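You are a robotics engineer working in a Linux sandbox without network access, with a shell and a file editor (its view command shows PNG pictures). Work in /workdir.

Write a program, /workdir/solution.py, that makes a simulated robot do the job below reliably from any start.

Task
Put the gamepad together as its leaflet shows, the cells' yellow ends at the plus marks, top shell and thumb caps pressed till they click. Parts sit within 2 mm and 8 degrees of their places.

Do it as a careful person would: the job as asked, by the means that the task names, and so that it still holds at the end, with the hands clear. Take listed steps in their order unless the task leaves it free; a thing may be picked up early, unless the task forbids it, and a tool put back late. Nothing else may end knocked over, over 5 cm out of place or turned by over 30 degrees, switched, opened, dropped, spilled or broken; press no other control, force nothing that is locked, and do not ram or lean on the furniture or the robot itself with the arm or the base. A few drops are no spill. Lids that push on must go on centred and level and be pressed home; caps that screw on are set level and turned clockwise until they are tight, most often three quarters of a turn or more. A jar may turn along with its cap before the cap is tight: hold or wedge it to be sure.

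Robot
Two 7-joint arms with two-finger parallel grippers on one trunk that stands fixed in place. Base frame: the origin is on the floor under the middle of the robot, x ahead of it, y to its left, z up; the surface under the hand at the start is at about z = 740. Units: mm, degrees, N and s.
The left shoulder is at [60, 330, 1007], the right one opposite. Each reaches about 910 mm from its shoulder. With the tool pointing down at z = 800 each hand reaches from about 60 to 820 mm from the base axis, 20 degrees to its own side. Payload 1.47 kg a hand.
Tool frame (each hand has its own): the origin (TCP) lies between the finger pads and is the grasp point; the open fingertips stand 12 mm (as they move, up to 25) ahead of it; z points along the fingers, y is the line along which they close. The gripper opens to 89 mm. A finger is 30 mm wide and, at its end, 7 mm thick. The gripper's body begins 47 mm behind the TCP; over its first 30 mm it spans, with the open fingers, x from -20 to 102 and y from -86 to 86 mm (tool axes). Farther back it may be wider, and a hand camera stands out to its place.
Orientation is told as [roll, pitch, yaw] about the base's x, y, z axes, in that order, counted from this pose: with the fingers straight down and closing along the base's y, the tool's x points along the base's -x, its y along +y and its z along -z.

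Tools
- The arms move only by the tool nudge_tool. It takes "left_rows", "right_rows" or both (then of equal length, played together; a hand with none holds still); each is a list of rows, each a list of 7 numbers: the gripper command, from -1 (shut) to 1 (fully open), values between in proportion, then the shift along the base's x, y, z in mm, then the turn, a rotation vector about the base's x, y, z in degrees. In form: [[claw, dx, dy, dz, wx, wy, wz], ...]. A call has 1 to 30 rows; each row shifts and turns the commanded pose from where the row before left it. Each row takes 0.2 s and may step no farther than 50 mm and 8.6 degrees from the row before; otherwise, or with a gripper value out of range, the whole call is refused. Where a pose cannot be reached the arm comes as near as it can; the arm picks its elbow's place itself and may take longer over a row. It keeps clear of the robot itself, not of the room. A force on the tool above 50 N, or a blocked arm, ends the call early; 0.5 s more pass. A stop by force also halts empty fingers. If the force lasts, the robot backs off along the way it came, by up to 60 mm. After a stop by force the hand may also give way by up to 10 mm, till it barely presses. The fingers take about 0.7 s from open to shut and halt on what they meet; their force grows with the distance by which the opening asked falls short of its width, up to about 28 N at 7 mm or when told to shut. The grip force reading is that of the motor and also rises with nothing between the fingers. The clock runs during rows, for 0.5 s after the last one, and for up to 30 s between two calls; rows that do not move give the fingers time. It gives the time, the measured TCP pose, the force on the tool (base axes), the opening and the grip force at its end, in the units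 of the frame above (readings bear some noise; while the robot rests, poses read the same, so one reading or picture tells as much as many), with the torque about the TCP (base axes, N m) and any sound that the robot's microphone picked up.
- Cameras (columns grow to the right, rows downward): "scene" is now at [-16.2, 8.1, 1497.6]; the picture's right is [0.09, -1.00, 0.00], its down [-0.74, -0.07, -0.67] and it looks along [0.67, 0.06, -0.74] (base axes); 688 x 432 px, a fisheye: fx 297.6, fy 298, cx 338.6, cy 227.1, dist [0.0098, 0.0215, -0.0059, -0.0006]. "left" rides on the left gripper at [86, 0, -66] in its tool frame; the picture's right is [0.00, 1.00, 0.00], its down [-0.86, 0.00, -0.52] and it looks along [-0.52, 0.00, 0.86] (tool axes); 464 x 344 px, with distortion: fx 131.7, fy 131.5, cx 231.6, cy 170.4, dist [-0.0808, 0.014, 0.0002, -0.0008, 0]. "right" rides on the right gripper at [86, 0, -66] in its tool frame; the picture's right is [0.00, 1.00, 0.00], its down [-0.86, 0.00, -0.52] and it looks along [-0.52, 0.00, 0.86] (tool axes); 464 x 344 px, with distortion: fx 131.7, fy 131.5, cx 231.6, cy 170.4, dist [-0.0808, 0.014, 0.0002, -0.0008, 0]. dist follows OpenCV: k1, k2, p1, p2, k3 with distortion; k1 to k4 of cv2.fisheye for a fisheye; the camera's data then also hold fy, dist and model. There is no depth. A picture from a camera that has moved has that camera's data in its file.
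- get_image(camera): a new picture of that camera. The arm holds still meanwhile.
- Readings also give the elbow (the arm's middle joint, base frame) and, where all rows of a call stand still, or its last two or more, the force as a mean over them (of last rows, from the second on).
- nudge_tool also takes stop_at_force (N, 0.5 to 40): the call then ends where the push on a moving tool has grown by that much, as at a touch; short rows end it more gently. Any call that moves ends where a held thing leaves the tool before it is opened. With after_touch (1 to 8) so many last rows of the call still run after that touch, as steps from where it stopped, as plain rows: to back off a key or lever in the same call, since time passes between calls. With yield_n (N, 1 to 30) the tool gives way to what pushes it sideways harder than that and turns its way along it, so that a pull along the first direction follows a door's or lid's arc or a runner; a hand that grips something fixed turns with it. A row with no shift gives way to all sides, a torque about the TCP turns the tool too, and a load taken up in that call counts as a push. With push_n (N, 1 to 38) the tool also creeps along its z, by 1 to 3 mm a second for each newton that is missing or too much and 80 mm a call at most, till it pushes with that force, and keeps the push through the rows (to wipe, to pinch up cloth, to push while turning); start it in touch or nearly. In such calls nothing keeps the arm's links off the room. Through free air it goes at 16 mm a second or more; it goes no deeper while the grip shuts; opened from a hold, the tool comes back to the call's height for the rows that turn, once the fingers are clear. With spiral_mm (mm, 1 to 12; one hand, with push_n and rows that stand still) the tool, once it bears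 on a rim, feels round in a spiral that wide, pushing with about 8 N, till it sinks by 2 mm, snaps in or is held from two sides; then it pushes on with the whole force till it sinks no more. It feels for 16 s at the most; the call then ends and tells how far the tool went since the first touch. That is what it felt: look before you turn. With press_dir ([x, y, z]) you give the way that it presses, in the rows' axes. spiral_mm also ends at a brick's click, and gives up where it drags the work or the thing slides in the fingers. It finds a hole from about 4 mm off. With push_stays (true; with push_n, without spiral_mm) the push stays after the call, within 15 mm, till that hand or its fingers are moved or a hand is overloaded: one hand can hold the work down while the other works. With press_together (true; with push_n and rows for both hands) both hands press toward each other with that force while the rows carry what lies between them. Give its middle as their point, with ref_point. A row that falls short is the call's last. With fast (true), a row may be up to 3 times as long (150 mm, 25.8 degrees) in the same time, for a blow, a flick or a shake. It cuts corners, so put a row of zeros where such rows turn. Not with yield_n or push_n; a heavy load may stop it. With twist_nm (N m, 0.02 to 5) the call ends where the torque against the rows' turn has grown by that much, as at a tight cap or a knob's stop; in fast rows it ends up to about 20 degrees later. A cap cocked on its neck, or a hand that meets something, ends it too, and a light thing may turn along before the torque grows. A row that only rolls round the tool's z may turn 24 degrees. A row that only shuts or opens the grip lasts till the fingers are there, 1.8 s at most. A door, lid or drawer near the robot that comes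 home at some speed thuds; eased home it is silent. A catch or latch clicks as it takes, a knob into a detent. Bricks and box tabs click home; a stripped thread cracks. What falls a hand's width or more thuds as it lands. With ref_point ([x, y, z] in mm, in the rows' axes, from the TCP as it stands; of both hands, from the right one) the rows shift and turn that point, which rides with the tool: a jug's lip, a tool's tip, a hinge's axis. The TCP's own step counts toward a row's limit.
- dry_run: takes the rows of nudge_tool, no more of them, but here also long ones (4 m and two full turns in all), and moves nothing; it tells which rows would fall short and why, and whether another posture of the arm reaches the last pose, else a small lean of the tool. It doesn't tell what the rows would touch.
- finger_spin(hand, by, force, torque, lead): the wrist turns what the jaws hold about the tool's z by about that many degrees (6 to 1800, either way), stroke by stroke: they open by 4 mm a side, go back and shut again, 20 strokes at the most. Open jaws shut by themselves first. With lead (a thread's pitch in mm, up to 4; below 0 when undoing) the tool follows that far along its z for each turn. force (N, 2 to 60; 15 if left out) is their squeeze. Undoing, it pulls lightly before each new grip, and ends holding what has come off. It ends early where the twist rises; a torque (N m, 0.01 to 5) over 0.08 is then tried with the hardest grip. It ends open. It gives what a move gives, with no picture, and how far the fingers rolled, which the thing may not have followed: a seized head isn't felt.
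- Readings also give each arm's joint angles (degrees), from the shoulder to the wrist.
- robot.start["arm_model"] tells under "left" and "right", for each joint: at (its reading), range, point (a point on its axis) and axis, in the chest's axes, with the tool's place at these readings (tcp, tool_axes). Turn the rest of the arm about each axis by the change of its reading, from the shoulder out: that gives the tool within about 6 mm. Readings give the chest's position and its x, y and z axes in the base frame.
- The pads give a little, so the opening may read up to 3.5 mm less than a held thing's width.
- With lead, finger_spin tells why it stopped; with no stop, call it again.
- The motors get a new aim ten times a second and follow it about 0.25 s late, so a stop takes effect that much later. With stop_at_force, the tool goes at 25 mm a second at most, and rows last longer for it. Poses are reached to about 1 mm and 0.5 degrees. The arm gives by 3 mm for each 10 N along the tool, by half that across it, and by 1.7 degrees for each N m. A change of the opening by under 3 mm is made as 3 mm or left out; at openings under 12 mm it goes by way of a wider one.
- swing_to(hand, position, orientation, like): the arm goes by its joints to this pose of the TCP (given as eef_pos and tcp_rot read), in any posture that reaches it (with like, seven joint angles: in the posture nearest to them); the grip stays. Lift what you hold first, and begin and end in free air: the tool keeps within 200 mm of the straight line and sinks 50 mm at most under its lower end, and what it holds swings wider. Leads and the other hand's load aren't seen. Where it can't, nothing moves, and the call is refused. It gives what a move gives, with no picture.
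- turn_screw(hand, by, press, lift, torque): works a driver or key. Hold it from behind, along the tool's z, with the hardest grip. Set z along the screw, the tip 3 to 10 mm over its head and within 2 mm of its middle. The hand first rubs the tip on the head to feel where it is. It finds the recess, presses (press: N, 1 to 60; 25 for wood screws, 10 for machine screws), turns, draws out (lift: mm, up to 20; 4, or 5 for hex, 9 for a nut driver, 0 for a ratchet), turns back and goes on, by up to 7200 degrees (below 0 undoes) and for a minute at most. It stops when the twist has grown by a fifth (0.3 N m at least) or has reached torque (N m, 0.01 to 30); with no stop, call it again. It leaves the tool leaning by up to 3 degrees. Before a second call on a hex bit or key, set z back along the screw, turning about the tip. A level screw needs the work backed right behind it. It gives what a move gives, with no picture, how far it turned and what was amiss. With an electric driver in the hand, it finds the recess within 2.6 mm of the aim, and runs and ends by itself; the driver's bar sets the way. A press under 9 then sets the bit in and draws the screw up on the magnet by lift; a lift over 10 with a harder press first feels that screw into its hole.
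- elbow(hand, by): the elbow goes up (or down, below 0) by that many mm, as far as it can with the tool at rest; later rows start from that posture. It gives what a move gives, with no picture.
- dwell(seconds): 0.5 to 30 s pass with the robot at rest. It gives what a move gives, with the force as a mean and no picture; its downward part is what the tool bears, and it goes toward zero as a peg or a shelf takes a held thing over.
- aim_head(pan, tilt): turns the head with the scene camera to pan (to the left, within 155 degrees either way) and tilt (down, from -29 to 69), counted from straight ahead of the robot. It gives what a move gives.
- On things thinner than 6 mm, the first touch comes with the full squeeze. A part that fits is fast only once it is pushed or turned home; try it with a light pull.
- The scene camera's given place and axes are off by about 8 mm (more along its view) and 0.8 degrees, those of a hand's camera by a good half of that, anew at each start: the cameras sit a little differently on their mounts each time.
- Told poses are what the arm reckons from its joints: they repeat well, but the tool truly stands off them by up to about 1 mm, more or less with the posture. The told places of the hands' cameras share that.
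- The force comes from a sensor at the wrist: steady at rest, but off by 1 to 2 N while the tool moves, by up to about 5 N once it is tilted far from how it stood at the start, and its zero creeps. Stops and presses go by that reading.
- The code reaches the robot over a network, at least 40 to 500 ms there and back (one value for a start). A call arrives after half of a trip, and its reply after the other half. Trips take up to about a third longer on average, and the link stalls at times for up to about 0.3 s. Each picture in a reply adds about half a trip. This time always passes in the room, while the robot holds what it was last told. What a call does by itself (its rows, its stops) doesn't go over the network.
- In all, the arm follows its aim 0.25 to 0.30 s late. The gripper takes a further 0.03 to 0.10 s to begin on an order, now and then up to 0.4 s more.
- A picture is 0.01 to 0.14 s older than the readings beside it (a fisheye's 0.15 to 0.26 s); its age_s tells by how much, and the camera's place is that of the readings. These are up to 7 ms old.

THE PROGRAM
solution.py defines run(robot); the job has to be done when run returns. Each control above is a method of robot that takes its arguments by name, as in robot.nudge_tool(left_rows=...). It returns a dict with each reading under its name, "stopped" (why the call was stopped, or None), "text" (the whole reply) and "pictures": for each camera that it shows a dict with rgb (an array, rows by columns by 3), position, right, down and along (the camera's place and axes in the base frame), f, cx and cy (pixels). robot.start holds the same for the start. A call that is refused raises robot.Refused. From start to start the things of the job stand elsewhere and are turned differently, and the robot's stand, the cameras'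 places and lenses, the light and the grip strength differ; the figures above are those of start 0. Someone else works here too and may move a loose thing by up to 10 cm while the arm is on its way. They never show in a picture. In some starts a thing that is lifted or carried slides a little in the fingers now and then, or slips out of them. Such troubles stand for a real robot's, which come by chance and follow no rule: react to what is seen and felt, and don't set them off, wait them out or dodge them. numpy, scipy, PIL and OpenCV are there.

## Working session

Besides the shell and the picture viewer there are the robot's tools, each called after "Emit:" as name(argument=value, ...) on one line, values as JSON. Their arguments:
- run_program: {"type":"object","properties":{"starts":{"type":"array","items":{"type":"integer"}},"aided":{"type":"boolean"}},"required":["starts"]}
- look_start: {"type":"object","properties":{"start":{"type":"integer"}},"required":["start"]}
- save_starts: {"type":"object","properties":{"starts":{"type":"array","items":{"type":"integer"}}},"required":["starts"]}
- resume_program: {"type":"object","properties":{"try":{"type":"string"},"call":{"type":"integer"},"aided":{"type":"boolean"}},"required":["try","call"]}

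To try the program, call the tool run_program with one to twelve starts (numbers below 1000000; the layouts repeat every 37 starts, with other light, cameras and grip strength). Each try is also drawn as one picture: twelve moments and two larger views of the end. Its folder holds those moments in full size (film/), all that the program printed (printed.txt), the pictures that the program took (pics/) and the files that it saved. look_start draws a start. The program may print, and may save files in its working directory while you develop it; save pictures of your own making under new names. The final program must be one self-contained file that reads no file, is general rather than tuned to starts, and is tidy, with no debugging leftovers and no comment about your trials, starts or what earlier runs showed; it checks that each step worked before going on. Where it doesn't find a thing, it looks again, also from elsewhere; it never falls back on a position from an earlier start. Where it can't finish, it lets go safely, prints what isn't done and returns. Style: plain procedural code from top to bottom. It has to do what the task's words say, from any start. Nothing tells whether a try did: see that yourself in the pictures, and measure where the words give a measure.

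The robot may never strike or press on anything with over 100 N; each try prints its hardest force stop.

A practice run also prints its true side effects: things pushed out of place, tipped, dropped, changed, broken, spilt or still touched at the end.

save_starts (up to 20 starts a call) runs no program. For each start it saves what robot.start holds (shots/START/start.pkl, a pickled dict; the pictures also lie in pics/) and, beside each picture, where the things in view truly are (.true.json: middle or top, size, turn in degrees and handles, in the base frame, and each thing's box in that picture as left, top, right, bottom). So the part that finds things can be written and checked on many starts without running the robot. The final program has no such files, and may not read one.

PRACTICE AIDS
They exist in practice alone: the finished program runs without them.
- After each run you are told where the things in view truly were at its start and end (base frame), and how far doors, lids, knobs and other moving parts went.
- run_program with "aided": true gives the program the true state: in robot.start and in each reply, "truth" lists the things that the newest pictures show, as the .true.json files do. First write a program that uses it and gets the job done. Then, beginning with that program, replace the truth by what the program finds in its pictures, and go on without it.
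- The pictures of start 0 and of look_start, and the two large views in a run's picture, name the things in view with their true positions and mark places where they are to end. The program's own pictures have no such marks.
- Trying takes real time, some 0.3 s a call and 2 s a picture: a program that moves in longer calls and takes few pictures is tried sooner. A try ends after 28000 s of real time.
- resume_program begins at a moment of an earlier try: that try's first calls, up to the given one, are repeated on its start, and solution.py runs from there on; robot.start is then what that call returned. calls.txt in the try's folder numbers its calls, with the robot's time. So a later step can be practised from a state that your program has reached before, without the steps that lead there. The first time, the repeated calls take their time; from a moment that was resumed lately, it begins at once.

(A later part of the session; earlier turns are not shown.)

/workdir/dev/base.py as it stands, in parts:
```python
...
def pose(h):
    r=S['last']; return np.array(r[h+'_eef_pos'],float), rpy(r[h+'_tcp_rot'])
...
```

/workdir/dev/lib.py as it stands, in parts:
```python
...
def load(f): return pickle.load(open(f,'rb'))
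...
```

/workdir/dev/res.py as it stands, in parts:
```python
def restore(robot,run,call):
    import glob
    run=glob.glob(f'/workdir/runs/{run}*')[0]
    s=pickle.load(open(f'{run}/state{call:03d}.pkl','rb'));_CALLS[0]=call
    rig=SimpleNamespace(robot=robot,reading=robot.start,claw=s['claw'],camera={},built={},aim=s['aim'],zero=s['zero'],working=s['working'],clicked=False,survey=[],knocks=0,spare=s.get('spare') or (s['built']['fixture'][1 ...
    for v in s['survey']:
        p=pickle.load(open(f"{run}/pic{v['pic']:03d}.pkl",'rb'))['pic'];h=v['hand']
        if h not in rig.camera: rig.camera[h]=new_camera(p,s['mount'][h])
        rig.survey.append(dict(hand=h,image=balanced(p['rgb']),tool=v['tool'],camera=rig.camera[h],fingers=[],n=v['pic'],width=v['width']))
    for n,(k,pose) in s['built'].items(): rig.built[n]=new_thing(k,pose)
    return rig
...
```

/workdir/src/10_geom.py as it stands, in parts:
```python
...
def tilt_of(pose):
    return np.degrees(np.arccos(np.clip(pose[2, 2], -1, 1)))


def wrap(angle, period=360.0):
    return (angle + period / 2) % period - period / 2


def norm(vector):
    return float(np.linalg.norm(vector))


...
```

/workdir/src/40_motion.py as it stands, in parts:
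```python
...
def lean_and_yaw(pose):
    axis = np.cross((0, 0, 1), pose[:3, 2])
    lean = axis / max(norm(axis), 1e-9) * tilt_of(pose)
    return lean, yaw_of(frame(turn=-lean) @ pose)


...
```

```bash
cd /workdir && awk '/STEP left motor/,/STEP right motor/' runs/027_start5/log.txt | cut -c1-260; awk '/STEP board/,/STEP left stick/' runs/027_start5/log.txt | cut -c1-260
```

```text
STEP left motor call 70 t 159.4 real 236
   SEARCH motor [6, 8, 10, 13, 15, 17] [675.2 69.9 744.0 | 0.0 0.0 -110.0] 9 2.03
   SEARCH motor [72] [675.0 69.9 744.0 | 0.0 0.0 -116.7] 1 2.32
   fit009 0.53 motor [675.0 70.0 744.0 | 0.0 0.0 -117.2] d[-0.1, 0.1, 0.0, 0.0, 0.0, -0.5]
      JUDGE 1.28
  c75 [675.2 70.5 792.9 | -0.2 0.0 62.8] F[-0.2, 0.0, 0.1] w30.8 {'stop_at_force': 5} 
  c76 [674.6 70.1 775.7 | -0.2 0.0 62.8] F[-0.1, -0.1, -0.2] w30.8 {'stop_at_force': 5} 
  c77 [674.6 70.3 775.7 | -0.2 0.0 62.8] F[0.1, 0.0, 0.1] w19.6  
   fit010 0.83 lower shell [580.4 -120.0 748.4 | 0.0 -0.1 -90.2] d[0.4, 0.2, 0.4, 0.1, 0.0, -0.1]
   fit011 0.34 motor held [-0.1 0.2 -32.1 | 0.0 0.3 179.9] d[-0.0, 0.2, -0.5, -0.1, 0.5, -0.1]
      JUDGE 0.97
  c82 [553.7 -62.4 786.1 | 0.5 -0.0 89.9] F[0.4, -0.2, -0.3] w19.6 {'stop_at_force': 3} 
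   TOUCH [-0.6  0. ] 2.9 2.7
  c83 [553.8 -62.5 786.3 | 0.5 -0.0 89.9] F[0.4, -0.3, -0.1] w24.5  
   fit012 0.76 motor [554.7 -61.8 751.0 | 0.0 0.0 -82.9] d[-0.6, 0.5, 0.0, 0.0, 0.0, 7.3]
      JUDGE 2.43
  c88 [554.4 -62.8 794.9 | 0.0 0.0 89.8] F[0.6, -0.3, 0.2] w0.0 {'stop_at_force': 3} stopped in row 13 (left hand): touch
   PROBE -0.9
STEP right motor call 89 t 201.8 real 310
STEP board call 161 t 382.7 real 574
   SEARCH board [6, 8, 10, 13, 15, 17] [766.9 62.1 752.0 | 0.0 0.0 -90.4] 8 4.71
   SEARCH board [164] [765.8 62.3 752.0 | 0.0 0.0 -90.7] 1 1.98
   fit025 0.74 board [765.6 62.2 752.0 | 0.0 0.0 -90.8] d[0.1, -0.2, 0.0, 0.0, 0.0, -0.2]
      JUDGE 3.03
  c167 [763.6 65.5 789.2 | -8.1 -4.9 89.2] F[-0.7, 0.5, -0.8] w63.3 {'stop_at_force': 5} 
  c168 [763.8 65.2 774.2 | -8.1 -4.9 89.2] F[-0.7, 0.2, -0.9] w63.3 {'stop_at_force': 5} 
  c169 [763.8 65.2 774.3 | -8.1 -4.9 89.2] F[-0.6, 0.5, -0.9] w49.3  
  c171 [690.3 -14.4 814.6 | -8.0 -5.2 89.3] F[-0.5, 0.4, -0.4] w0.0  stopped in row 8 (left hand): the held thing left the tool; the commanded pose is now the measured one
   SEATED True False
  c172 [690.2 -14.4 814.6 | -8.0 -5.1 89.2] F[-0.6, 0.4, -0.7] w3.8  
   SEARCH board [176] [714.6 10.9 740.0 | 0.0 0.0 -89.8] 4 1.12
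   SEARCH board [179] [714.0 11.3 740.0 | 0.0 0.0 -89.5] 2 1.49
   RIVALS False []
  c181 [714.3 13.9 777.1 | -35.9 -0.3 90.7] F[-0.2, 0.4, -0.6] w62.6 {'stop_at_force': 5} 
  c182 [714.5 12.8 769.8 | -35.9 -0.4 90.5] F[0.8, -1.0, 1.6] w62.6 {'stop_at_force': 5} 
  c183 [715.0 13.9 770.4 | -36.0 -0.5 90.6] F[0.7, -0.2, 3.2] w48.6  
  c186 [766.1 65.2 778.3 | -36.1 0.4 89.1] F[-0.4, 0.3, -0.7] w48.6 {'stop_at_force': 3} stopped in row 14 (left hand): touch
  c187 [766.0 65.2 779.9 | -36.1 0.3 89.1] F[-0.4, 0.5, -0.5] w53.5  
   NOTE laid 0 [766.  62. 752.]
   SEARCH board [190] [766.6 63.0 752.0 | 0.0 0.0 -91.7] 1 2.0
   RIVALS False []
   fit026 0.74 board [766.6 63.0 752.0 | 0.0 0.0 -91.7] d[0.1, -0.0, 0.0, 0.0, 0.0, 0.0]
      JUDGE 2.75
  c193 [765.3 67.5 790.4 | -11.9 -3.8 88.2] F[-0.6, 0.6, -0.6] w63.7 {'stop_at_force': 5} 
  c194 [765.5 68.4 775.3 | -11.9 -3.7 88.2] F[-0.7, 0.6, -0.7] w63.7 {'stop_at_force': 5} 
  c195 [765.4 68.0 775.4 | -11.9 -3.7 88.2] F[-0.5, 0.5, -0.6] w49.3  
   fit027 0.74 lower shell [581.4 -119.3 748.0 | 0.1 -0.0 -90.1] d[-0.4, -0.4, -0.1, 0.0, 0.1, 0.3]
   fit028 0.68 board held [-0.1 -0.3 -23.8 | 5.4 -12.6 -179.7] d[-0.1, -0.4, 0.2, 1.3, -0.8, 0.3]
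      JUDGE 2.04
  c200 [594.7 -114.3 789.4 | -12.6 -5.1 89.7] F[-0.7, 0.4, -0.9] w49.3 {'stop_at_force': 3} 
   TOUCH [ 0.1 -0.3] 3.6 3.0
  c201 [595.2 -114.1 788.9 | -12.6 -5.1 89.7] F[-0.5, 0.2, -0.7] w53.9  
   fit029 0.72 board [596.8 -119.6 762.7 | 0.0 0.0 -90.1] d[0.3, -0.2, 0.0, 0.0, 0.0, -0.1]
      JUDGE 1.95
  c206 [597.9 -119.6 793.0 | 0.1 -0.1 89.8] F[-0.6, 0.3, 0.0] w0.0 {'stop_at_force': 3} stopped in row 13 (left hand): touch
   PROBE -0.2
STEP left stick call 207 t 504.3 real 743
```

```bash
cd /workdir && cat src/20_models.py; cat dev/vf.py; cat dev/tm2.py
```

```text
# ---------------------------------------------------------------- what the things look like
# Each thing's frame lies in its underside: x to the player's right, y away from the player.

PALE, WHITE, STEEL, GOLD = (0.98, 0.97, 0.94), (1.1, 1.1, 1.1), (1.0, 1.0, 1.0), (0.85, 0.62, 0.2)
SLATE, COAL, GREEN = (0.42, 0.44, 0.5), (0.22, 0.22, 0.24), (0.25, 0.5, 0.32)
TEAL, YELLOW, BLUE = (0.2, 0.62, 0.56), (1.0, 0.8, 0.22), (0.25, 0.42, 0.68)
ORANGE, RED, PURPLE = (0.85, 0.44, 0.22), (0.85, 0.27, 0.23), (0.47, 0.32, 0.68)
CHROME, BRASS, SHADE = (1.25, 1.25, 1.3), (1.05, 0.77, 0.2), (0.15, 0.2, 0.15)
CROSS = ((1, 0), (0, 1), (-1, 0), (0, -1))
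FLOOR, RIM, POSTS, BOARD_TOP = 3.0, 11.8, 14.7, 2.2


def shell_outline():
    half = np.vstack([circle(32.6, -20, 5.6, 90, 17), circle(58.07, -26.34, 18.42, 191, 366),
                      [(70.3, 12.3)], circle(61.07, 35.88, 8.55, 0, 90)])
    return np.vstack([half, half[::-1] * (-1, 1)])


def fixture_faces():
    faces = block(oblong(0, 1, 87.25, 56.6), -8, 0.3, PALE)
    for side in (-1, 1):
        for x, y in ((76.4, 22.4), (39.9, 50.75), (20.05, -20.85)):
            faces += solid(circle(side * x, y, 5.8), [(0, 0), (0, 7.2), (-0.8, 8.2)], COAL)
    return faces


def lower_shell_faces():
    def ring(x, y, radius, top):
        return swept(circle(x, y, radius), [(1.9, FLOOR), (1.9, top), (0.3, top), (0, top - 1), (0, FLOOR)], SLATE)

    outline = shell_outline()
    faces = (swept(outline, [(0, 0), (0, RIM), (-2.3, RIM)], SLATE) + flat(grown(outline, -2.3), FLOOR, SLATE)
             + swept(outline, [(-2.3, RIM), (-2.3, FLOOR)], COAL) + ring(0, 1.7, 9.7, 7.1))
    for side in (-1, 1):
        faces += ring(side * 57.5, -26.45, 10.6, 8.9) + block(circle(side * 56.9, 35.6, 2.55), FLOOR, POSTS, SLATE)
        faces += block(circle(side * 52, 0.6, 4), FLOOR, POSTS, SLATE)
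        faces += solid(circle(side * 52, 0.6, 1.63), [(0, POSTS), (0, 17.8), (-0.8, 20.3)], SLATE)
        slot = side * 27
        for end in (-1, 1):
            faces += block(oblong(slot + end * 23.5, 24.6, 0.66, 4.9), FLOOR, 10.7, SLATE, STEEL)
            for y in (17.7, 31.5):
                faces += block(oblong(slot + end * 15, y, 1.8, 1), FLOOR, 8.65, COAL, SLATE)
        for mark in ((slot + 18.9, 37, 2.2, 0.4), (slot + 18.9, 37, 0.4, 2.2), (slot + 21.7, 24.6, 1.2, 4.5)):
            faces += flat(oblong(*mark), FLOOR + 0.2, GOLD)
    return faces


def board_faces():
    def walls(outline):
        return swept(outline, [(1.55, BOARD_TOP), (1.55, 6.05), (0.4, 6.05), (0, 5.9), (0, BOARD_TOP)], WHITE)

    face = BOARD_TOP + 0.3
    faces = block(oblong(0, 0, 64.7, 24.9), 0, BOARD_TOP, GREEN) + walls(oblong(0, 15.9, 16.45, 5.05))
    faces += walls(oblong(-49, 8, 13.55, 13.55)) + walls(oblong(49, 8, 14, 14, 4.8))
    for x in (-10, 0, 10):
        faces += flat(circle(x, 15.9, 3), face, GOLD)
    for side in (-1, 1):
        faces += walls(oblong(side * 19, -11.3, 12.6, 11.25, 6.4))
        faces += flat(circle(side * 52, -15, 2.15), face, (0.1, 0.15, 0.1))
        for x, y in CROSS:
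            faces += flat(circle(side * 49 + 8 * x, 8 + 8 * y, 3), face, GOLD)
        for strip in range(-2, 3):
            faces += flat(oblong(side * 19.85 + 2.5 * strip, -11.15, 0.7, 6), face, GOLD)
        for x, y in ((26, 13.85), (41, -17)):
            faces += block(oblong(side * x, y, 3.45, 3.45), BOARD_TOP, 3.5, COAL)
    return faces


def speaker_faces():
    return (solid(circle(0, 0, 8.95), [(0, 0), (0, 8.65), (-0.7, 9.35)], ORANGE)
            + flat(circle(0, 0, 6.6), 9.45, (0.26, 0.26, 0.28)))


def motor_faces():
    return (block(circle(0, 0, 10.1), 0, 12.9, (0.8, 0.78, 0.72), CHROME)
            + block(circle(0, 0, 1), 12.9, 20.3, (0.8, 0.78, 0.72), CHROME)
            + block(circle(0, 0, 8.6, -7.5, 187.5), 14.65, 19.6, (0.8, 0.58, 0.13), BRASS))


def cell_faces():
    faces = (block(circle(0, 0, 5.15), -21.5, 9.2, BLUE) + block(circle(0, 0, 5.15), 9.2, 21.2, YELLOW)
             + block(circle(0, 0, 1.8), 21.2, 22.2, STEEL))
    return moved(faces, frame((0, 0, 5.15), turn=(0, 90, 0)))


def stick_faces():
    return (block(oblong(0, 0, 11.9, 10.4, 6), 0, 2.8, (0.17, 0.26, 0.5))
            + block(oblong(-1.2, -0.1, 6.5, 6.5), 2.8, 14.55, (0.85, 0.75, 0.68), CHROME)
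            + flat(circle(-1.2, -0.1, 5.5), 14.65, (0.3, 0.2, 0.2))
            + block(oblong(-9.15, -0.1, 1.45, 4.4), 2.8, 13.75, TEAL)
            + block(oblong(-1.2, 7.85, 4.4, 1.45), 2.8, 13.75, TEAL)
            + block(oblong(7.3, -0.1, 2.2, 4.05), 2.8, 7.6, (0.25, 0.35, 0.45))
            + block(oblong(-1.2, -0.1, 1.15, 1.3), 14.55, 22.6, (0.36, 0.32, 0.32)))


def direction_pad_faces():
    return (block(oblong(0, 0, 12.85, 12.85), 0, 1.8, (0.27, 0.27, 0.28))
            + block(circle(0, 0, 11.2), 1.8, 17.4, (0.3, 0.3, 0.31))
            + block(oblong(0, 0, 10.85, 3.5), 17.4, 20.15, (0.47, 0.48, 0.53))
            + block(oblong(0, 0, 3.5, 10.85), 17.4, 20.15, (0.47, 0.48, 0.53)))


def button_pad_faces():
    faces = block(oblong(0, 0, 13.45, 13.45, 3.9), 0, 2.05, (0.75, 0.75, 0.76))
    for (x, y), colour in zip(CROSS, ((1.0, 0.5, 0.2), TEAL, YELLOW, (0.3, 0.48, 0.8))):
        faces += solid(circle(8.45 * x, 8.45 * y, 4.05), [(0, 2.05), (0, 18.55), (-0.8, 20.45)], colour,
                       tuple(0.85 * value + 0.2 for value in colour))
    return faces


def menu_strip_faces():
    faces = block(oblong(0, 0, 15.85, 4.35), 0, 1.7, PURPLE) + block(oblong(0, 0, 12.5, 3), 1.7, 16.25, PURPLE)
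    for x in (-10, 0, 10):
        faces += block(circle(x, 0, 2.7), 16.25, 18.6, PURPLE)
    return faces


def top_shell_faces():
    holes = [circle(-19, 4.5, 9.6), circle(19, 4.5, 9.6), circle(-48.95, 23.45, 12.65),
             np.vstack([circle(11.2, 31.4, 3.9, -90, 90), circle(-11.2, 31.4, 3.9, 90, 270)])]
    holes += [circle(48.95 + 8.55 * x, 23.45 + 8.55 * y, 4.9) for x, y in CROSS]
    faces = swept(shell_outline(), [(0.15, 0), (0.15, 20.9), (-0.25, 21.9)], WHITE)
    faces += flat(grown(shell_outline(), -0.25), 21.9, WHITE, holes)
    for number, hole in enumerate(holes):
        faces += swept(hole, [(0, 21.9), (0, 19.9)], (0.9, 0.9, 0.9))
        faces += flat(grown(hole, 9), 12, SHADE) if number < 2 else flat(hole, 19.9, SHADE)
    return faces


def thumb_cap_faces():
    profile = [(-0.7, 0), (-0.7, 1.2), (-2, 3), (-4.5, 4.5), (-4.5, 9.5), (0, 10.6), (0, 13.5), (-1.15, 14.6)]
    return solid(circle(0, 0, 8.95), profile, RED)


def finger_faces():
    """One finger, with its tip at z = 0 and its pad in the plane y = 0."""
    return block(oblong(0, 3.3, 14.5, 3.3), 0.8, 42, COAL) + block(oblong(0, 10, 9, 3.4), 10, 42, COAL)
# usage: vf.py run ncols size fit numbers...   (re-runs the fits and shows picture + overlay)
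from lib import *
run=glob.glob(f'/workdir/runs/{sys.argv[1]}*')[0];nc=int(sys.argv[2]);sz=int(sys.argv[3]);ims=[]
for n in sys.argv[4:]:
    V,L,S,k=loadfit(f'{run}/fit{int(n):03d}.pkl')
    a=fit(V,L,S,**k);print(n,np.round(a,2),[(b['kind'],P(b['pose'])) for b,_ in L])
    for v in V[-2:]:
        o=overlay(v,[b for b,_ in L]+S,len(L))
        if o:
            o[0]=cv2.putText(o[0].copy(),n,(2,12),0,.45,(0,0,255),1);ims+=o
cv2.imwrite('/workdir/dev/a.png',tile(ims,nc,sz,sz))
# pick fits against truth in the hand's axes: nadir only, both with z fixed, both with z free
from lib import *
import lib
NAMES={'speaker':'speaker','motor':'rumble motor','cell':'battery cell','board':'gamepad board','stick module':'plug-in stick module','direction pad':'direction pad','menu strip':'menu key strip','button pad':'button pad','top shell':'top shell','thumb cap':'red thumb cap'}
R={}
for run in [r for a in sys.argv[1:] for r in sorted(glob.glob(f'/workdir/runs/{a}*'))]:
    lib._C.clear();seen=[]
    for f in sorted(glob.glob(run+'/fit*.pkl')):
        r=load(f);b,sp=r['loose'][0];kd=b['kind']
        if kd not in NAMES or b['hand'] or len(r['views'])!=2 or sp[3] or sp[0]<2: continue
        V,L,S,k=loadfit(f);T=[t for t in V[1]['truth'] if t['name']==NAMES[kd]]
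        if not T: continue
        t=min(T,key=lambda t:norm(t['centre'][:2]-b['pose'][:2,3]))
        if t['centre'] in seen or t['foot_top_z'][0]>KINDS[kd]['level']+2 or t['tilt']>2 or norm(t['centre'][:2]-b['pose'][:2,3])>6: continue
        seen.append(t['centre']);p0=frame((*t['centre'][:2],t['foot_top_z'][0]),t['yaw']);row=[]
        for views,z in ((V[:1],0),(V,0),(V,3)):
            th=new_thing(kd,p0.copy());j=judge(views,th,(3,3,z,0,0,8));e=inv(level(V[1]['tool']))[:3,:3]@(th['pose'][:3,3]-p0[:3,3])
            row+=[*e[:2],wrap(yaw_of(th['pose'])-t['yaw'])]
        R.setdefault(kd,[]).append(row+[j])
for kd,A in R.items():
    A=np.array(A);print(f'{kd:14}',len(A),'mean',A.mean(0).round(1),'sd',A.std(0).round(1),'min j',A[:,-1].min().round(2))
```

```bash
cd /workdir/dev && export OMP_NUM_THREADS=1 OPENBLAS_NUM_THREADS=1 && python3 vf.py 027_start62 4 300 13 14 9 && cp a.png b.png && python3 vf.py 027_start5 4 300 9 11 12
```

```text
13 0.26 [('motor', '[689.82 68.62 744.00 | 0.00 0.00 -96.76]')]
14 0.27 [('motor', '[689.62 68.64 744.00 | 0.00 0.00 -97.21]')]
9 0.6 [('motor', '[694.57 120.25 744.00 | 0.00 0.00 -99.10]')]
9 0.68 [('motor', '[654.72 143.78 744.00 | 0.00 0.00 -107.43]')]
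11 0.37 [('motor', '[-0.21 0.09 -33.06 | 0.08 0.68 179.49]')]
12 0.64 [('motor', '[554.11 37.04 751.01 | 0.00 0.00 -96.81]')]
```

View /workdir/dev/b.png

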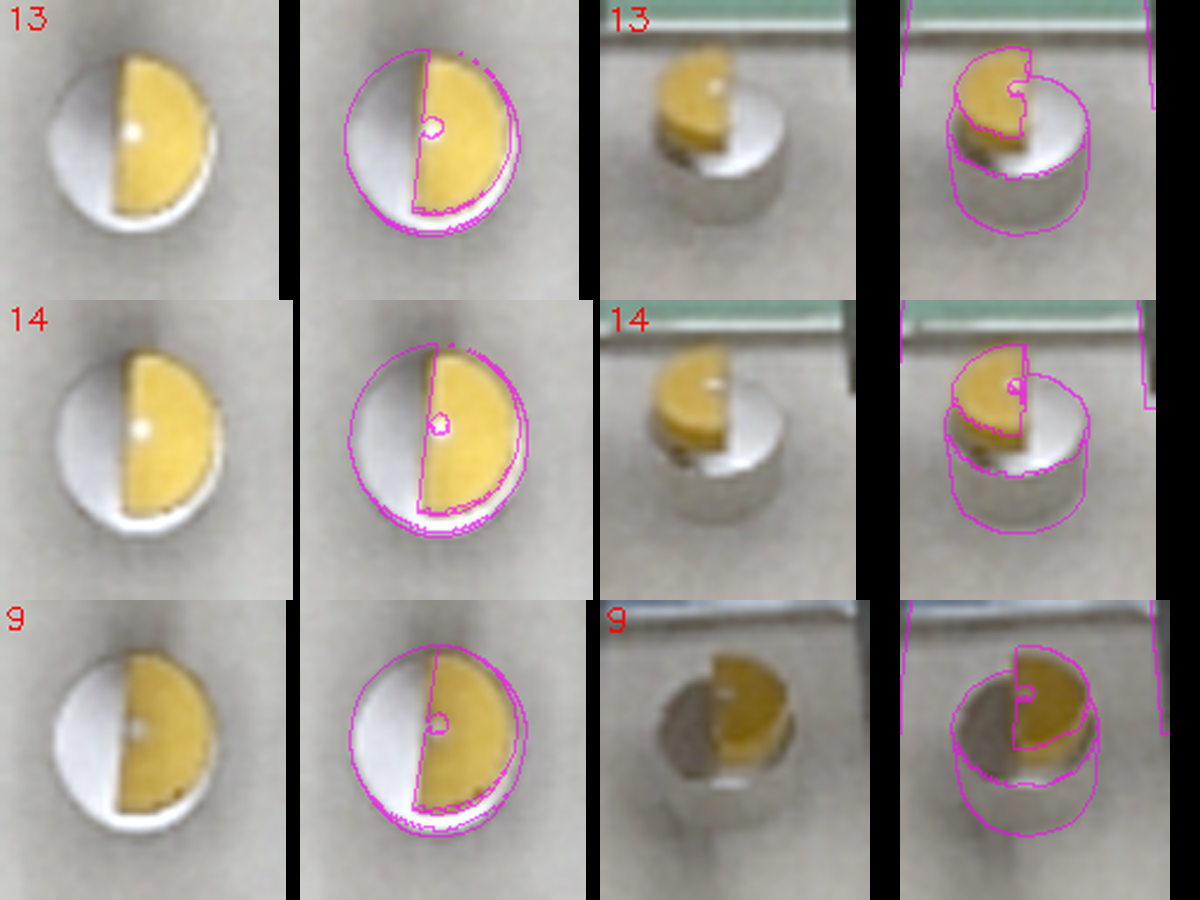

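View /workdir/dev/a.png

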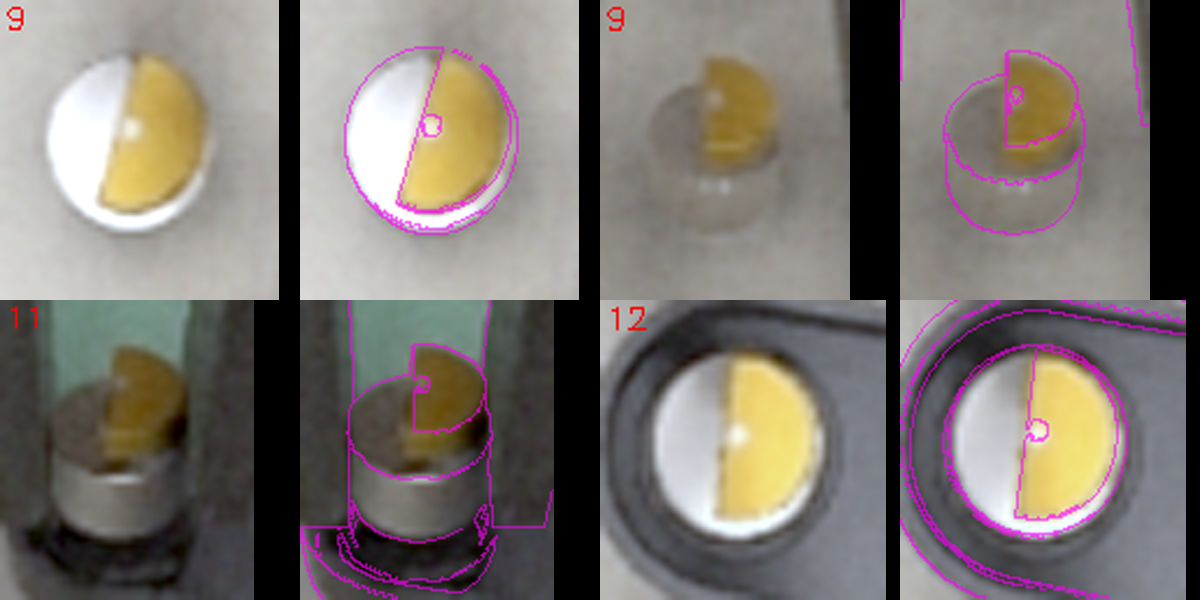

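```bash
cd /workdir/dev && export OMP_NUM_THREADS=1 OPENBLAS_NUM_THREADS=1 && sed -i "s#run=glob.glob(f'/workdir/runs/{sys.argv\[1\]}\*')\[0\]#run=sorted(glob.glob(f'/workdir/runs/{sys.argv[1]}*'))[0]#" vf.py && sed -i "s#run=glob.glob(f'/workdir/runs/{run}\*')\[0\]#run=sorted(glob.glob(f'/workdir/runs/{run}*'))[0]#" hooks.py && cat > my3.py <<'E'
from lib import *
for run in [r for a in sys.argv[1:] for r in sorted(glob.glob(f'/workdir/runs/{a}*'))]:
    row=[]
    for f in sorted(glob.glob(run+'/fit*.pkl')):
        r=load(f);b,sp=r['loose'][0]
        if b['kind']!='motor': continue
        v=r['views'][-1]
        if not isinstance(v['pic'],int): continue
        d=load(f"{run}/pic{v['pic']:03d}.pkl");pose=v['tool']@b['pose'] if b['hand'] else b['pose']
        T=[t for t in d['truth'] or [] if t['name']=='rumble motor']
        if not T: continue
        t=min(T,key=lambda t:norm(t['centre'][:2]-pose[:2,3]))
        hy=lean_and_yaw(v['tool'])[1]
        if b['hand']: row.append(f"held {wrap(t['yaw']-hy,180):.1f} tilt {t['tilt']:.1f} (world {t['yaw']+90:.1f})")
        elif len(r['views'])==2: row.append(f"| hover {wrap(t['yaw']-hy,180):.1f} lean {tilt_of(v['tool']):.0f}")
        else: row.append(f"seat {t['yaw']+90:.1f}")
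    print(run.split('/')[-1],*row)
E
python3 my3.py 02
```

```text
020_start13 seat -18.0 | hover -2.4 lean 0 held -2.1 tilt 0.0 (world -2.0) | hover -2.5 lean 0 seat -18.0 | hover -5.8 lean 0 held -4.4 tilt 0.0 (world -5.0) | hover -7.0 lean 0
020_start17 seat -3.0 | hover -2.7 lean 0 held -6.3 tilt 0.0 (world -6.0) | hover -8.6 lean 0 seat -3.0 | hover -2.9 lean 0 held -2.9 tilt 0.0 (world -3.0) | hover -3.3 lean 0
020_start21 seat -3.0 | hover -1.6 lean 0 held -1.6 tilt 0.0 (world -2.0) held -1.9 tilt 1.0 (world -2.0) | hover -3.1 lean 0 seat -3.0 | hover -2.4 lean 0 held -1.9 tilt 1.0 (world -2.0) | hover -8.8 lean 0
020_start25 seat -5.0 | hover -7.2 lean 0 held -6.5 tilt 0.0 (world -6.0) | hover -8.5 lean 0 seat -5.0 | hover 2.8 lean 8 held 1.4 tilt 0.0 (world 1.0) | hover 2.3 lean 21 seat 3.0 | hover 9.6 lean 0 seat 4.0 | hover 8.5 lean 0 seat 4.0 | hover 7.4 lean 0 seat 4.0 | hover 7.3 lean 0 seat 4.0 | hover 8.5 lean 0
020_start30 seat -5.0 | hover -3.0 lean 0 held -2.4 tilt 0.0 (world -2.0) | hover -3.7 lean 0 seat 2.0 | hover 4.2 lean 0 seat 2.0 | hover -3.9 lean 0 held -4.3 tilt 0.0 (world -4.0) | hover -6.8 lean 0
020_start4 seat 1.0 | hover -1.5 lean 0 held -1.5 tilt 0.0 (world -1.0) | hover -1.9 lean 0 seat 1.0 | hover -2.5 lean 0 held -3.3 tilt 0.0 (world -3.0) | hover -4.2 lean 0
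021_start17
022_start17
023_start17 seat -3.0 | hover -2.4 lean 0
024_start41 | hover 0.5 lean 0 | hover 0.5 lean 0 seat -5.0 seat -5.0 | hover 1.2 lean 0 | hover 1.2 lean 0 seat -5.0 seat -5.0 | hover 0.2 lean 0 | hover 0.2 lean 0 seat -5.0 seat -5.0 | hover 0.3 lean 0 | hover 0.3 lean 0 seat -5.0 seat -5.0 | hover -0.0 lean 0 | hover -0.0 lean 0 seat -5.0 seat -5.0 | hover 0.5 lean 0 | hover 0.5 lean 0 seat -5.0 seat -5.0
024_start50 | hover -0.0 lean 0 | hover -0.0 lean 0 seat -18.0 seat -18.0 | hover -0.6 lean 0 | hover -0.6 lean 0 seat -18.0 seat -18.0 | hover -0.9 lean 0 | hover -0.9 lean 0 seat -18.0 seat -18.0 | hover -1.6 lean 0 | hover -1.6 lean 0 seat -18.0 seat -18.0 | hover -0.1 lean 0 | hover -0.1 lean 0 seat -18.0 seat -18.0 | hover -0.3 lean 0 | hover -0.3 lean 0 seat -18.0 seat -18.0
024_start54 | hover -0.6 lean 0 | hover -0.6 lean 0 seat -3.0 seat -3.0 | hover 0.4 lean 0 | hover 0.4 lean 0 seat -3.0 seat -3.0 | hover 0.5 lean 0 | hover 0.5 lean 0 seat -3.0 seat -3.0 | hover 0.6 lean 0 | hover 0.6 lean 0 seat -3.0 seat -3.0 | hover 1.2 lean 0 | hover 1.2 lean 0 seat -3.0 seat -3.0 | hover 1.2 lean 0 | hover 1.2 lean 0 seat -3.0 seat -3.0
024_start62 | hover -0.8 lean 0 | hover -0.8 lean 0 seat -5.0 seat -5.0 | hover -1.5 lean 0 | hover -1.5 lean 0 seat -5.0 seat -5.0 | hover 1.2 lean 0 | hover 1.2 lean 0 seat -5.0 seat -5.0 | hover -1.5 lean 0 | hover -1.5 lean 0 seat -5.0 seat -5.0 | hover -1.9 lean 0 | hover -1.9 lean 0 seat -5.0 seat -5.0 | hover 0.9 lean 0 | hover 0.9 lean 0 seat -5.0 seat -5.0
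025_start41
025_start50
025_start54 | hover -0.2 lean 0 | hover -0.2 lean 0 held -1.2 tilt 0.0 (world -1.0) | hover 0.9 lean 0 | hover -9.3 lean 0 | hover -9.3 lean 0 | hover -13.6 lean 0 | hover -13.6 lean 0 | hover -17.4 lean 0 | hover -17.4 lean 0 | hover -5.0 lean 0 | hover -5.0 lean 0 | hover -10.2 lean 0 | hover -10.2 lean 0
025_start62
026_start41 | hover -0.2 lean 0 | hover -0.2 lean 0 held 0.3 tilt 0.0 (world 0.0) seat -1.0 | hover 2.2 lean 0 | hover 2.2 lean 0 held 2.6 tilt 0.0 (world 2.0) seat 3.0
026_start50
026_start54 | hover -3.8 lean 0 | hover -3.8 lean 0 held -1.4 tilt 0.0 (world -1.0) seat -3.0 | hover -1.9 lean 0 | hover -1.9 lean 0 held -2.4 tilt 0.0 (world -2.0) seat -3.0
026_start62 | hover 2.8 lean 0 | hover 2.8 lean 0 held 1.6 tilt 0.0 (world 2.0) seat 4.0 | hover 2.1 lean 8 | hover 2.1 lean 8 held 1.8 tilt 0.0 (world 2.0) seat 7.0 | hover 8.8 lean 5 | hover 8.8 lean 5 | hover 9.2 lean 6 | hover 9.2 lean 6 | hover 0.8 lean 0 | hover 0.8 lean 0 | hover 1.3 lean 3 | hover 1.3 lean 3 | hover -0.4 lean 1 | hover -0.4 lean 1
027_start5 | hover 1.7 lean 0 held 8.6 tilt 0.0 (world 8.0) seat 9.0 | hover -1.9 lean 0 held 0.3 tilt 0.0 (world 0.0) seat 0.0
027_start50 | hover -0.6 lean 0 held -5.1 tilt 0.0 (world -5.0) seat -6.0 | hover 1.0 lean 0 held 0.9 tilt 0.0 (world 1.0) seat 0.0
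027_start6 | hover -7.6 lean 0 held -1.1 tilt 0.0 (world -2.0) seat -2.0 | hover -5.5 lean 0 held 1.2 tilt 0.0 (world 1.0) seat 0.0
027_start62 | hover 4.7 lean 0 held 3.9 tilt 0.0 (world 4.0) seat 6.0 | hover -0.5 lean 8 | hover 1.6 lean 8 | hover -5.8 lean 0
```

```bash
cd /workdir && awk '/STEP right stick/,/STEP direction/' runs/027_start50/log.txt | grep -v "^  c.*stop_at_force': 3} stopped" | cut -c1-200; awk '/STEP right stick/,/STEP direction/' runs/027_start5/log.txt | grep -v "^  c.*stop_at_force': 3} stopped"| cut -c1-200; cat dev/inhand.py
```

```text
STEP right stick call 189 t 387.5 real 648
   SEARCH stick module [6, 8, 10, 13, 15, 17] [648.4 -234.2 744.0 | 0.0 0.0 -91.3] 9 1.68
   SEARCH stick module [191] [650.0 -179.6 744.0 | 0.0 0.0 -91.0] 2 1.14
   SEARCH stick module [193] [650.3 -180.5 744.0 | 0.0 0.0 -90.9] 5 1.53
   fit033 0.80 stick module [650.2 -180.6 744.0 | 0.0 0.0 -91.4] d[0.1, -0.1, -0.0, 0.0, 0.0, -0.5]
      JUDGE 1.55
  c196 [651.8 -180.4 795.7 | 0.1 0.1 -91.2] F[0.0, -0.4, 0.3] w26.4 {'stop_at_force': 5} 
  c197 [651.7 -180.4 774.5 | 0.1 0.2 -91.2] F[-0.1, -0.5, 0.7] w26.4 {'stop_at_force': 5} 
  c198 [651.8 -180.4 774.7 | 0.1 0.2 -91.7] F[0.2, -0.4, 1.1] w18.0  
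   fit034 0.77 board [596.2 -20.0 762.7 | -0.2 0.3 -89.3] d[0.4, -0.5, 0.0, -0.3, -0.2, 0.2]
   fit035 0.49 stick module held [-0.1 -1.5 -32.4 | 0.4 -1.4 0.7] d[-0.6, -0.2, -1.7, 0.2, -1.3, 0.4]
      JUDGE 0.63
   TOUCH [0.3 0.4] 6.6 -1.5
   TOUCH [-0.9 -0.7] 5.3 -1.5
   TOUCH [ 0.8 -0.7] 6.7 -1.5
   TOUCH [-1.3  0.3] 5.2 -1.5
   TOUCH [-0.   1.1] 6.5 -1.5
   TOUCH [1.3 0.4] 6.7 -1.5
   TOUCH [ 0.1 -1.3] 8.8 -1.5
   TOUCH [-1.1  1.3] 8.9 -1.5
   TOUCH [-0.5 -0.3] 5.7 -1.5
   fit036 0.76 board [596.8 -20.6 762.6 | -0.2 0.2 -89.5] d[0.6, 0.6, -0.1, -0.2, -0.2, -0.3]
   fit037 0.54 stick module held [-1.4 -0.9 -34.7 | 4.9 0.1 -7.5] d[-0.9, -0.1, -2.2, 4.3, 1.8, -8.2]
      JUDGE 0.81
   TOUCH [0.3 0.5] 5.6 -1.5
   TOUCH [ 0.3 -0.8] 5.9 -1.5
   TOUCH [-0.9 -0.9] 5.6 -1.5
   TOUCH [0.8 0.3] 5.7 -1.5
   TOUCH [0.8 1.2] 5.0 -1.5
   TOUCH [-1.1  1.4] 5.0 -1.5
   TOUCH [ 1.8 -0.2] 5.8 -1.5
   TOUCH [ 0.4 -2.2] 5.7 -1.5
   TOUCH [0.4 2.2] 5.3 -1.5
   SEATED True False
  c242 [433.3 -20.8 777.8 | -0.4 4.7 -82.1] F[0.3, -0.6, 0.4] w21.1  
   SEARCH stick module [245] [429.3 -21.5 740.0 | 0.0 0.0 -80.9] 4 1.51
   RIVALS False []
   fit038 0.77 stick module [429.3 -21.6 740.0 | 0.0 0.0 -81.5] d[0.1, 0.0, -0.0, 0.0, 0.0, -0.6]
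      JUDGE 1.30
  c248 [430.6 -22.1 791.3 | -0.2 0.2 -81.2] F[0.4, -0.5, 0.2] w26.8 {'stop_at_force': 5} 
  c249 [431.2 -21.5 771.3 | -0.2 0.1 -81.2] F[0.4, -0.1, 0.2] w26.8 {'stop_at_force': 5} 
  c250 [431.1 -21.1 770.7 | -0.0 0.1 -81.4] F[0.3, -0.6, 0.5] w17.6  
   fit039 0.77 board [597.2 -20.2 763.0 | -0.1 0.1 -89.6] d[-0.4, 0.4, 0.3, -0.1, -0.1, -0.0]
   fit040 0.45 stick module held [0.0 -1.1 -30.7 | -0.2 0.8 -1.2] d[-0.1, 0.3, -0.0, -0.3, 0.8, -1.1]
      JUDGE 0.66
   TOUCH [-0.3 -0.3] 2.5 -1.5
   TOUCH [0.4 0.5] 3.7 -1.5
   TOUCH [ 0.3 -1. ] 3.5 -1.5
   TOUCH [-0.   0.7] 3.3 -1.5
   TOUCH [1.  0.4] 4.0 -1.5
  c265 [586.1 -39.0 794.4 | -0.6 -0.2 -88.4] F[0.2, -0.8, 0.4] w17.6 {'stop_at_force': 3} 
   TOUCH [-1.  -0.2] -1.2 -1.5
  c266 [586.2 -38.6 794.2 | -1.0 -0.3 -88.4] F[0.4, 0.0, 2.2] w23.2  
   fit041 0.61 stick module [585.0 -39.3 764.9 | 0.0 0.0 -88.2] d[-0.1, -1.2, 0.0, 0.0, 0.0, 1.4]
      JUDGE 1.05
   PROBE -0.4
STEP direction pad call 272 t 543.1 real 926
STEP right stick call 229 t 558.8 real 821
   SEARCH stick module [6, 8, 10, 13, 15, 17] [701.6 -283.1 744.0 | 0.0 0.0 96.1] 8 1.44
   SEARCH stick module [231] [705.1 -337.5 744.0 | 0.0 0.0 -85.5] 3 1.63
   SEARCH stick module [233] [705.5 -336.9 744.0 | 0.0 0.0 -86.0] 4 1.59
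   fit034 0.79 stick module [705.5 -337.0 744.0 | 0.0 0.0 -85.4] d[0.1, -0.1, 0.0, 0.0, 0.0, 0.6]
      JUDGE 1.56
  c236 [707.3 -336.8 795.9 | 0.1 0.0 -85.5] F[-0.5, 0.2, 0.1] w26.2 {'stop_at_force': 5} 
  c237 [707.1 -336.9 774.9 | 0.1 0.1 -85.5] F[-0.6, -0.1, 0.4] w26.2 {'stop_at_force': 5} 
  c238 [707.1 -336.9 774.9 | 0.1 0.1 -85.5] F[-0.5, 0.1, 0.4] w17.5  
   fit035 0.78 board [597.5 -118.8 762.7 | -0.1 0.2 -89.5] d[-0.7, 0.1, -0.1, -0.2, -0.1, 0.1]
   fit036 0.43 stick module held [-0.3 -1.1 -31.6 | -0.2 0.4 -0.8] d[-0.2, 0.3, -0.7, -0.3, 0.5, -0.9]
      JUDGE 0.62
   TOUCH [-0.1 -0.2] 3.8 -1.5
   TOUCH [1.3 0.7] 4.7 -1.5
   TOUCH [-0.7  0.3] 4.3 -1.5
   TOUCH [ 0.6 -0.1] 4.2 -1.5
   TOUCH [0.1 0.5] 6.5 -1.5
   TOUCH [-0.  -0.6] 4.3 -1.5
   TOUCH [-1.2 -1.5] 1.8 -1.5
  c256 [586.1 -139.5 798.1 | -0.4 -0.3 -88.7] F[-0.5, 0.2, 0.0] w21.3  
   fit037 0.59 stick module [586.3 -139.5 764.9 | 0.0 0.0 -90.4] d[1.6, -0.1, 0.0, 0.0, 0.0, -0.8]
      JUDGE 0.98
   PROBE -0.6
STEP direction pad call 262 t 630.5 real 934
# usage: inhand.py thr runprefix...   true in-hand place (middle) against the expected and the fitted one
from lib import *
NAMES={'speaker':'speaker','motor':'rumble motor','cell':'battery cell','board':'gamepad board','stick module':'plug-in stick module','direction pad':'direction pad','menu strip':'menu key strip','button pad':'button pad','top shell':'top shell','thumb cap':'red thumb cap','lower shell':'lower shell'}
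thr=float(sys.argv[1]);S={}
for run in [r for a in sys.argv[2:] for r in sorted(glob.glob(f'/workdir/runs/{a}*'))]:
    for f in sorted(glob.glob(run+'/fit*.pkl')):
        r=load(f);b=r['loose'][0][0]
        if not b['hand']: continue
        v=r['views'][0];tr=load(f"{run}/pic{v['pic']:03d}.pkl")['truth']
        if not tr: continue
        mid=(0,0,KINDS[b['kind']]['height']/2);exp=carry(b['pose'],mid)
        c=[t for t in tr if t['name']==NAMES[b['kind']]]
        if not c: print(run[-10:],f[-7:-4],b['kind'],'not in truth');continue
        t=min(c,key=lambda t:norm(carry(inv(v['tool']),t['centre'])-exp));d=carry(inv(v['tool']),t['centre'])-exp
        S.setdefault(b['kind'],[]).append(d)
        if norm(d)>thr or t['tilt']>2.5: print(run[-10:],f[-7:-4],b['kind'],d.round(1),'tilt',t['tilt'],'yaw',t['yaw'],'w',v['width'])
for k,d in S.items(): print(k,len(d),np.median(d,0).round(1),np.std(d,0).round(1))
```

```bash
cd /workdir/dev && export OMP_NUM_THREADS=1 OPENBLAS_NUM_THREADS=1 && cat ti3.py; python3 inhand.py 1.3 026 027; python3 - <<'E'
from lib import *
d=load('/workdir/runs/027_start50/pic191.pkl');print(d['truth'][0])
E
```

```text
# inspect from above only, against truth
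from lib import *
import lib
NAMES={'speaker':'speaker','motor':'rumble motor','cell':'battery cell','board':'gamepad board','stick module':'plug-in stick module','direction pad':'direction pad','menu strip':'menu key strip','button pad':'button pad','top shell':'top shell','thumb cap':'red thumb cap'}
R={}
for run in [r for a in sys.argv[1:] for r in sorted(glob.glob(f'/workdir/runs/{a}*'))]:
    lib._C.clear()
    for f in sorted(glob.glob(run+'/fit*.pkl')):
        r=load(f);b,sp=r['loose'][0];kd=b['kind']
        if kd not in NAMES or b['hand'] or len(r['views'])!=2 or sp[3]==0 or sp[0]<1.9: continue
        V,L,S,k=loadfit(f);T=[t for t in V[1]['truth'] if t['name']==NAMES[kd]]
        if not T: continue
        t=min(T,key=lambda t:norm(t['centre'][:2]-b['pose'][:2,3]))
        th=L[0][0];seat=th['pose'].copy();th['pivot']=frame((0,0,th['height']/2))
        j=judge(V[1:],th,(2,2,0,0,0,5),S);e=inv(seat)@th['pose']
        te=carry(inv(seat),t['centre'])
        R.setdefault(kd,[]).append([*e[:2,3],yaw_of(e),j,*te[:2],wrap(t['yaw']-yaw_of(seat),th['period'] or 1e-3),t['foot_top_z'][0]-seat[2,3],t['tilt']])
for kd,A in R.items():
    print(kd,'dx dy dyaw j | true dx dy dyaw dz tilt')
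    A=np.array(A)
    if kd in('motor','top shell','thumb cap'): print(A.round(1))
    else: print(' min',A.min(0).round(1),'\n max',A.max(0).round(1))
26_start41 008 speaker [ 0.1 -0.4  0.5] tilt 3 yaw -90.0 w 17.6
26_start41 038 stick module [1.1 1.9 0.1] tilt 0 yaw -90.0 w 18.0
26_start41 043 stick module [-0.4  1.1  0.7] tilt 1 yaw -90.0 w 17.6
26_start41 063 top shell [-0.9  0.5 -0.8] tilt 0 yaw -89.0 w 58.3
26_start41 070 thumb cap [-1.  -0.7  1. ] tilt 0 yaw -88.0 w 18.0
26_start41 072 thumb cap [-0.9 -1.1  0.5] tilt 1 yaw -88.0 w 18.0
26_start54 008 speaker [-0.3  0.6  0.9] tilt 7 yaw -94.0 w 17.9
26_start54 028 cell [-1.   0.5  0.3] tilt 3 yaw -90.0 w 10.5
26_start54 038 stick module [-0.2  0.   0.3] tilt 3 yaw -90.0 w 17.9
26_start54 053 menu strip [-1.2 -0.   2. ] tilt 0 yaw -89.0 w 5.9
26_start62 018 motor [ 1.4 -0.1  4.4] tilt 0 yaw -88.0 w 20.1
027_start5 019 cell [-0.9  0.8  0.6] tilt 4 yaw -91.0 w 10.5
027_start5 023 cell [-0.8  0.7 -0.5] tilt 5 yaw -91.0 w 10.5
027_start5 028 board [-1.3  0.5 -0.1] tilt 0 yaw -90.0 w 49.3
027_start5 044 menu strip [-0.2 -0.7  1.2] tilt 1 yaw 90.0 w 5.9
027_start5 058 thumb cap [-0.8 -0.7  0.8] tilt 0 yaw -86.0 w 17.8
027_start5 064 thumb cap [-0.2 -0.1  0.6] tilt 4 yaw -85.0 w 17.8
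27_start50 011 motor [-0.6 -0.3 -1.1] tilt 0 yaw -95.0 w 19.6
27_start50 023 cell [-0.6 -0.3  0.2] tilt 3 yaw -90.0 w 10.3
27_start50 031 stick module [0.3 0.9 1. ] tilt 1 yaw -90.0 w 17.6
27_start50 035 stick module [-1.3  0.5 -5.1] tilt 13 yaw -90.0 w 16.3
27_start50 037 stick module [-0.4  1.1 -3.5] tilt 12 yaw -90.0 w 16.3
27_start50 052 button pad [-0.7 -0.3  1.2] tilt 0 yaw -90.0 w 18.8
27_start50 062 thumb cap [0.4 0.4 1.9] tilt 0 yaw -110.0 w 18.0
027_start6 010 speaker [ 0.2 -1.3  0.6] tilt 1 yaw 86.0 w 17.6
027_start6 030 board [0.1 0.2 1.4] tilt 4 yaw -90.0 w 48.4
027_start6 034 stick module [-1.1  0.5  0.9] tilt 2 yaw -89.0 w 18.0
027_start6 042 direction pad [-1.2 -0.9 -0.2] tilt 0 yaw 0.0 w 22.8
027_start6 046 menu strip [-1.4 -0.8  0.9] tilt 0 yaw -91.0 w 6.0
027_start6 060 thumb cap [-1.8 -0.   2. ] tilt 1 yaw -91.0 w 18.0
027_start6 066 thumb cap [-1.4  0.1  1.4] tilt 1 yaw -91.0 w 18.0
speaker 8 [-0.1  0.1  0.6] [0.4 0.6 0.1]
motor 13 [-0.3 -0.  -0.2] [0.7 0.3 1.3]
cell 10 [-0.7  0.2  0.2] [0.5 0.4 0.4]
board 5 [-0.   0.2  0.3] [0.7 0.2 0.6]
stick module 12 [-0.4  0.5  0.3] [0.6 0.5 1.9]
direction pad 5 [-0.3  0.2  0.3] [0.5 0.5 0.3]
menu strip 5 [-0.2 -0.   0.9] [0.7 0.5 0.6]
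button pad 5 [-0.2 -0.   0.4] [0.4 0.7 0.4]
top shell 5 [-0.3  0.4  0.1] [0.6 0.4 0.5]
thumb cap 12 [-0.5 -0.1  0.7] [0.7 0.4 0.7]
{'name': 'rumble motor', 'centre': [554.0, -78.0, 761.0], 'size': [20.0, 20.0, 20.0], 'yaw': -90.0, 'tilt': 0, 'foot_top_z': [751.0, 771.0]}
```

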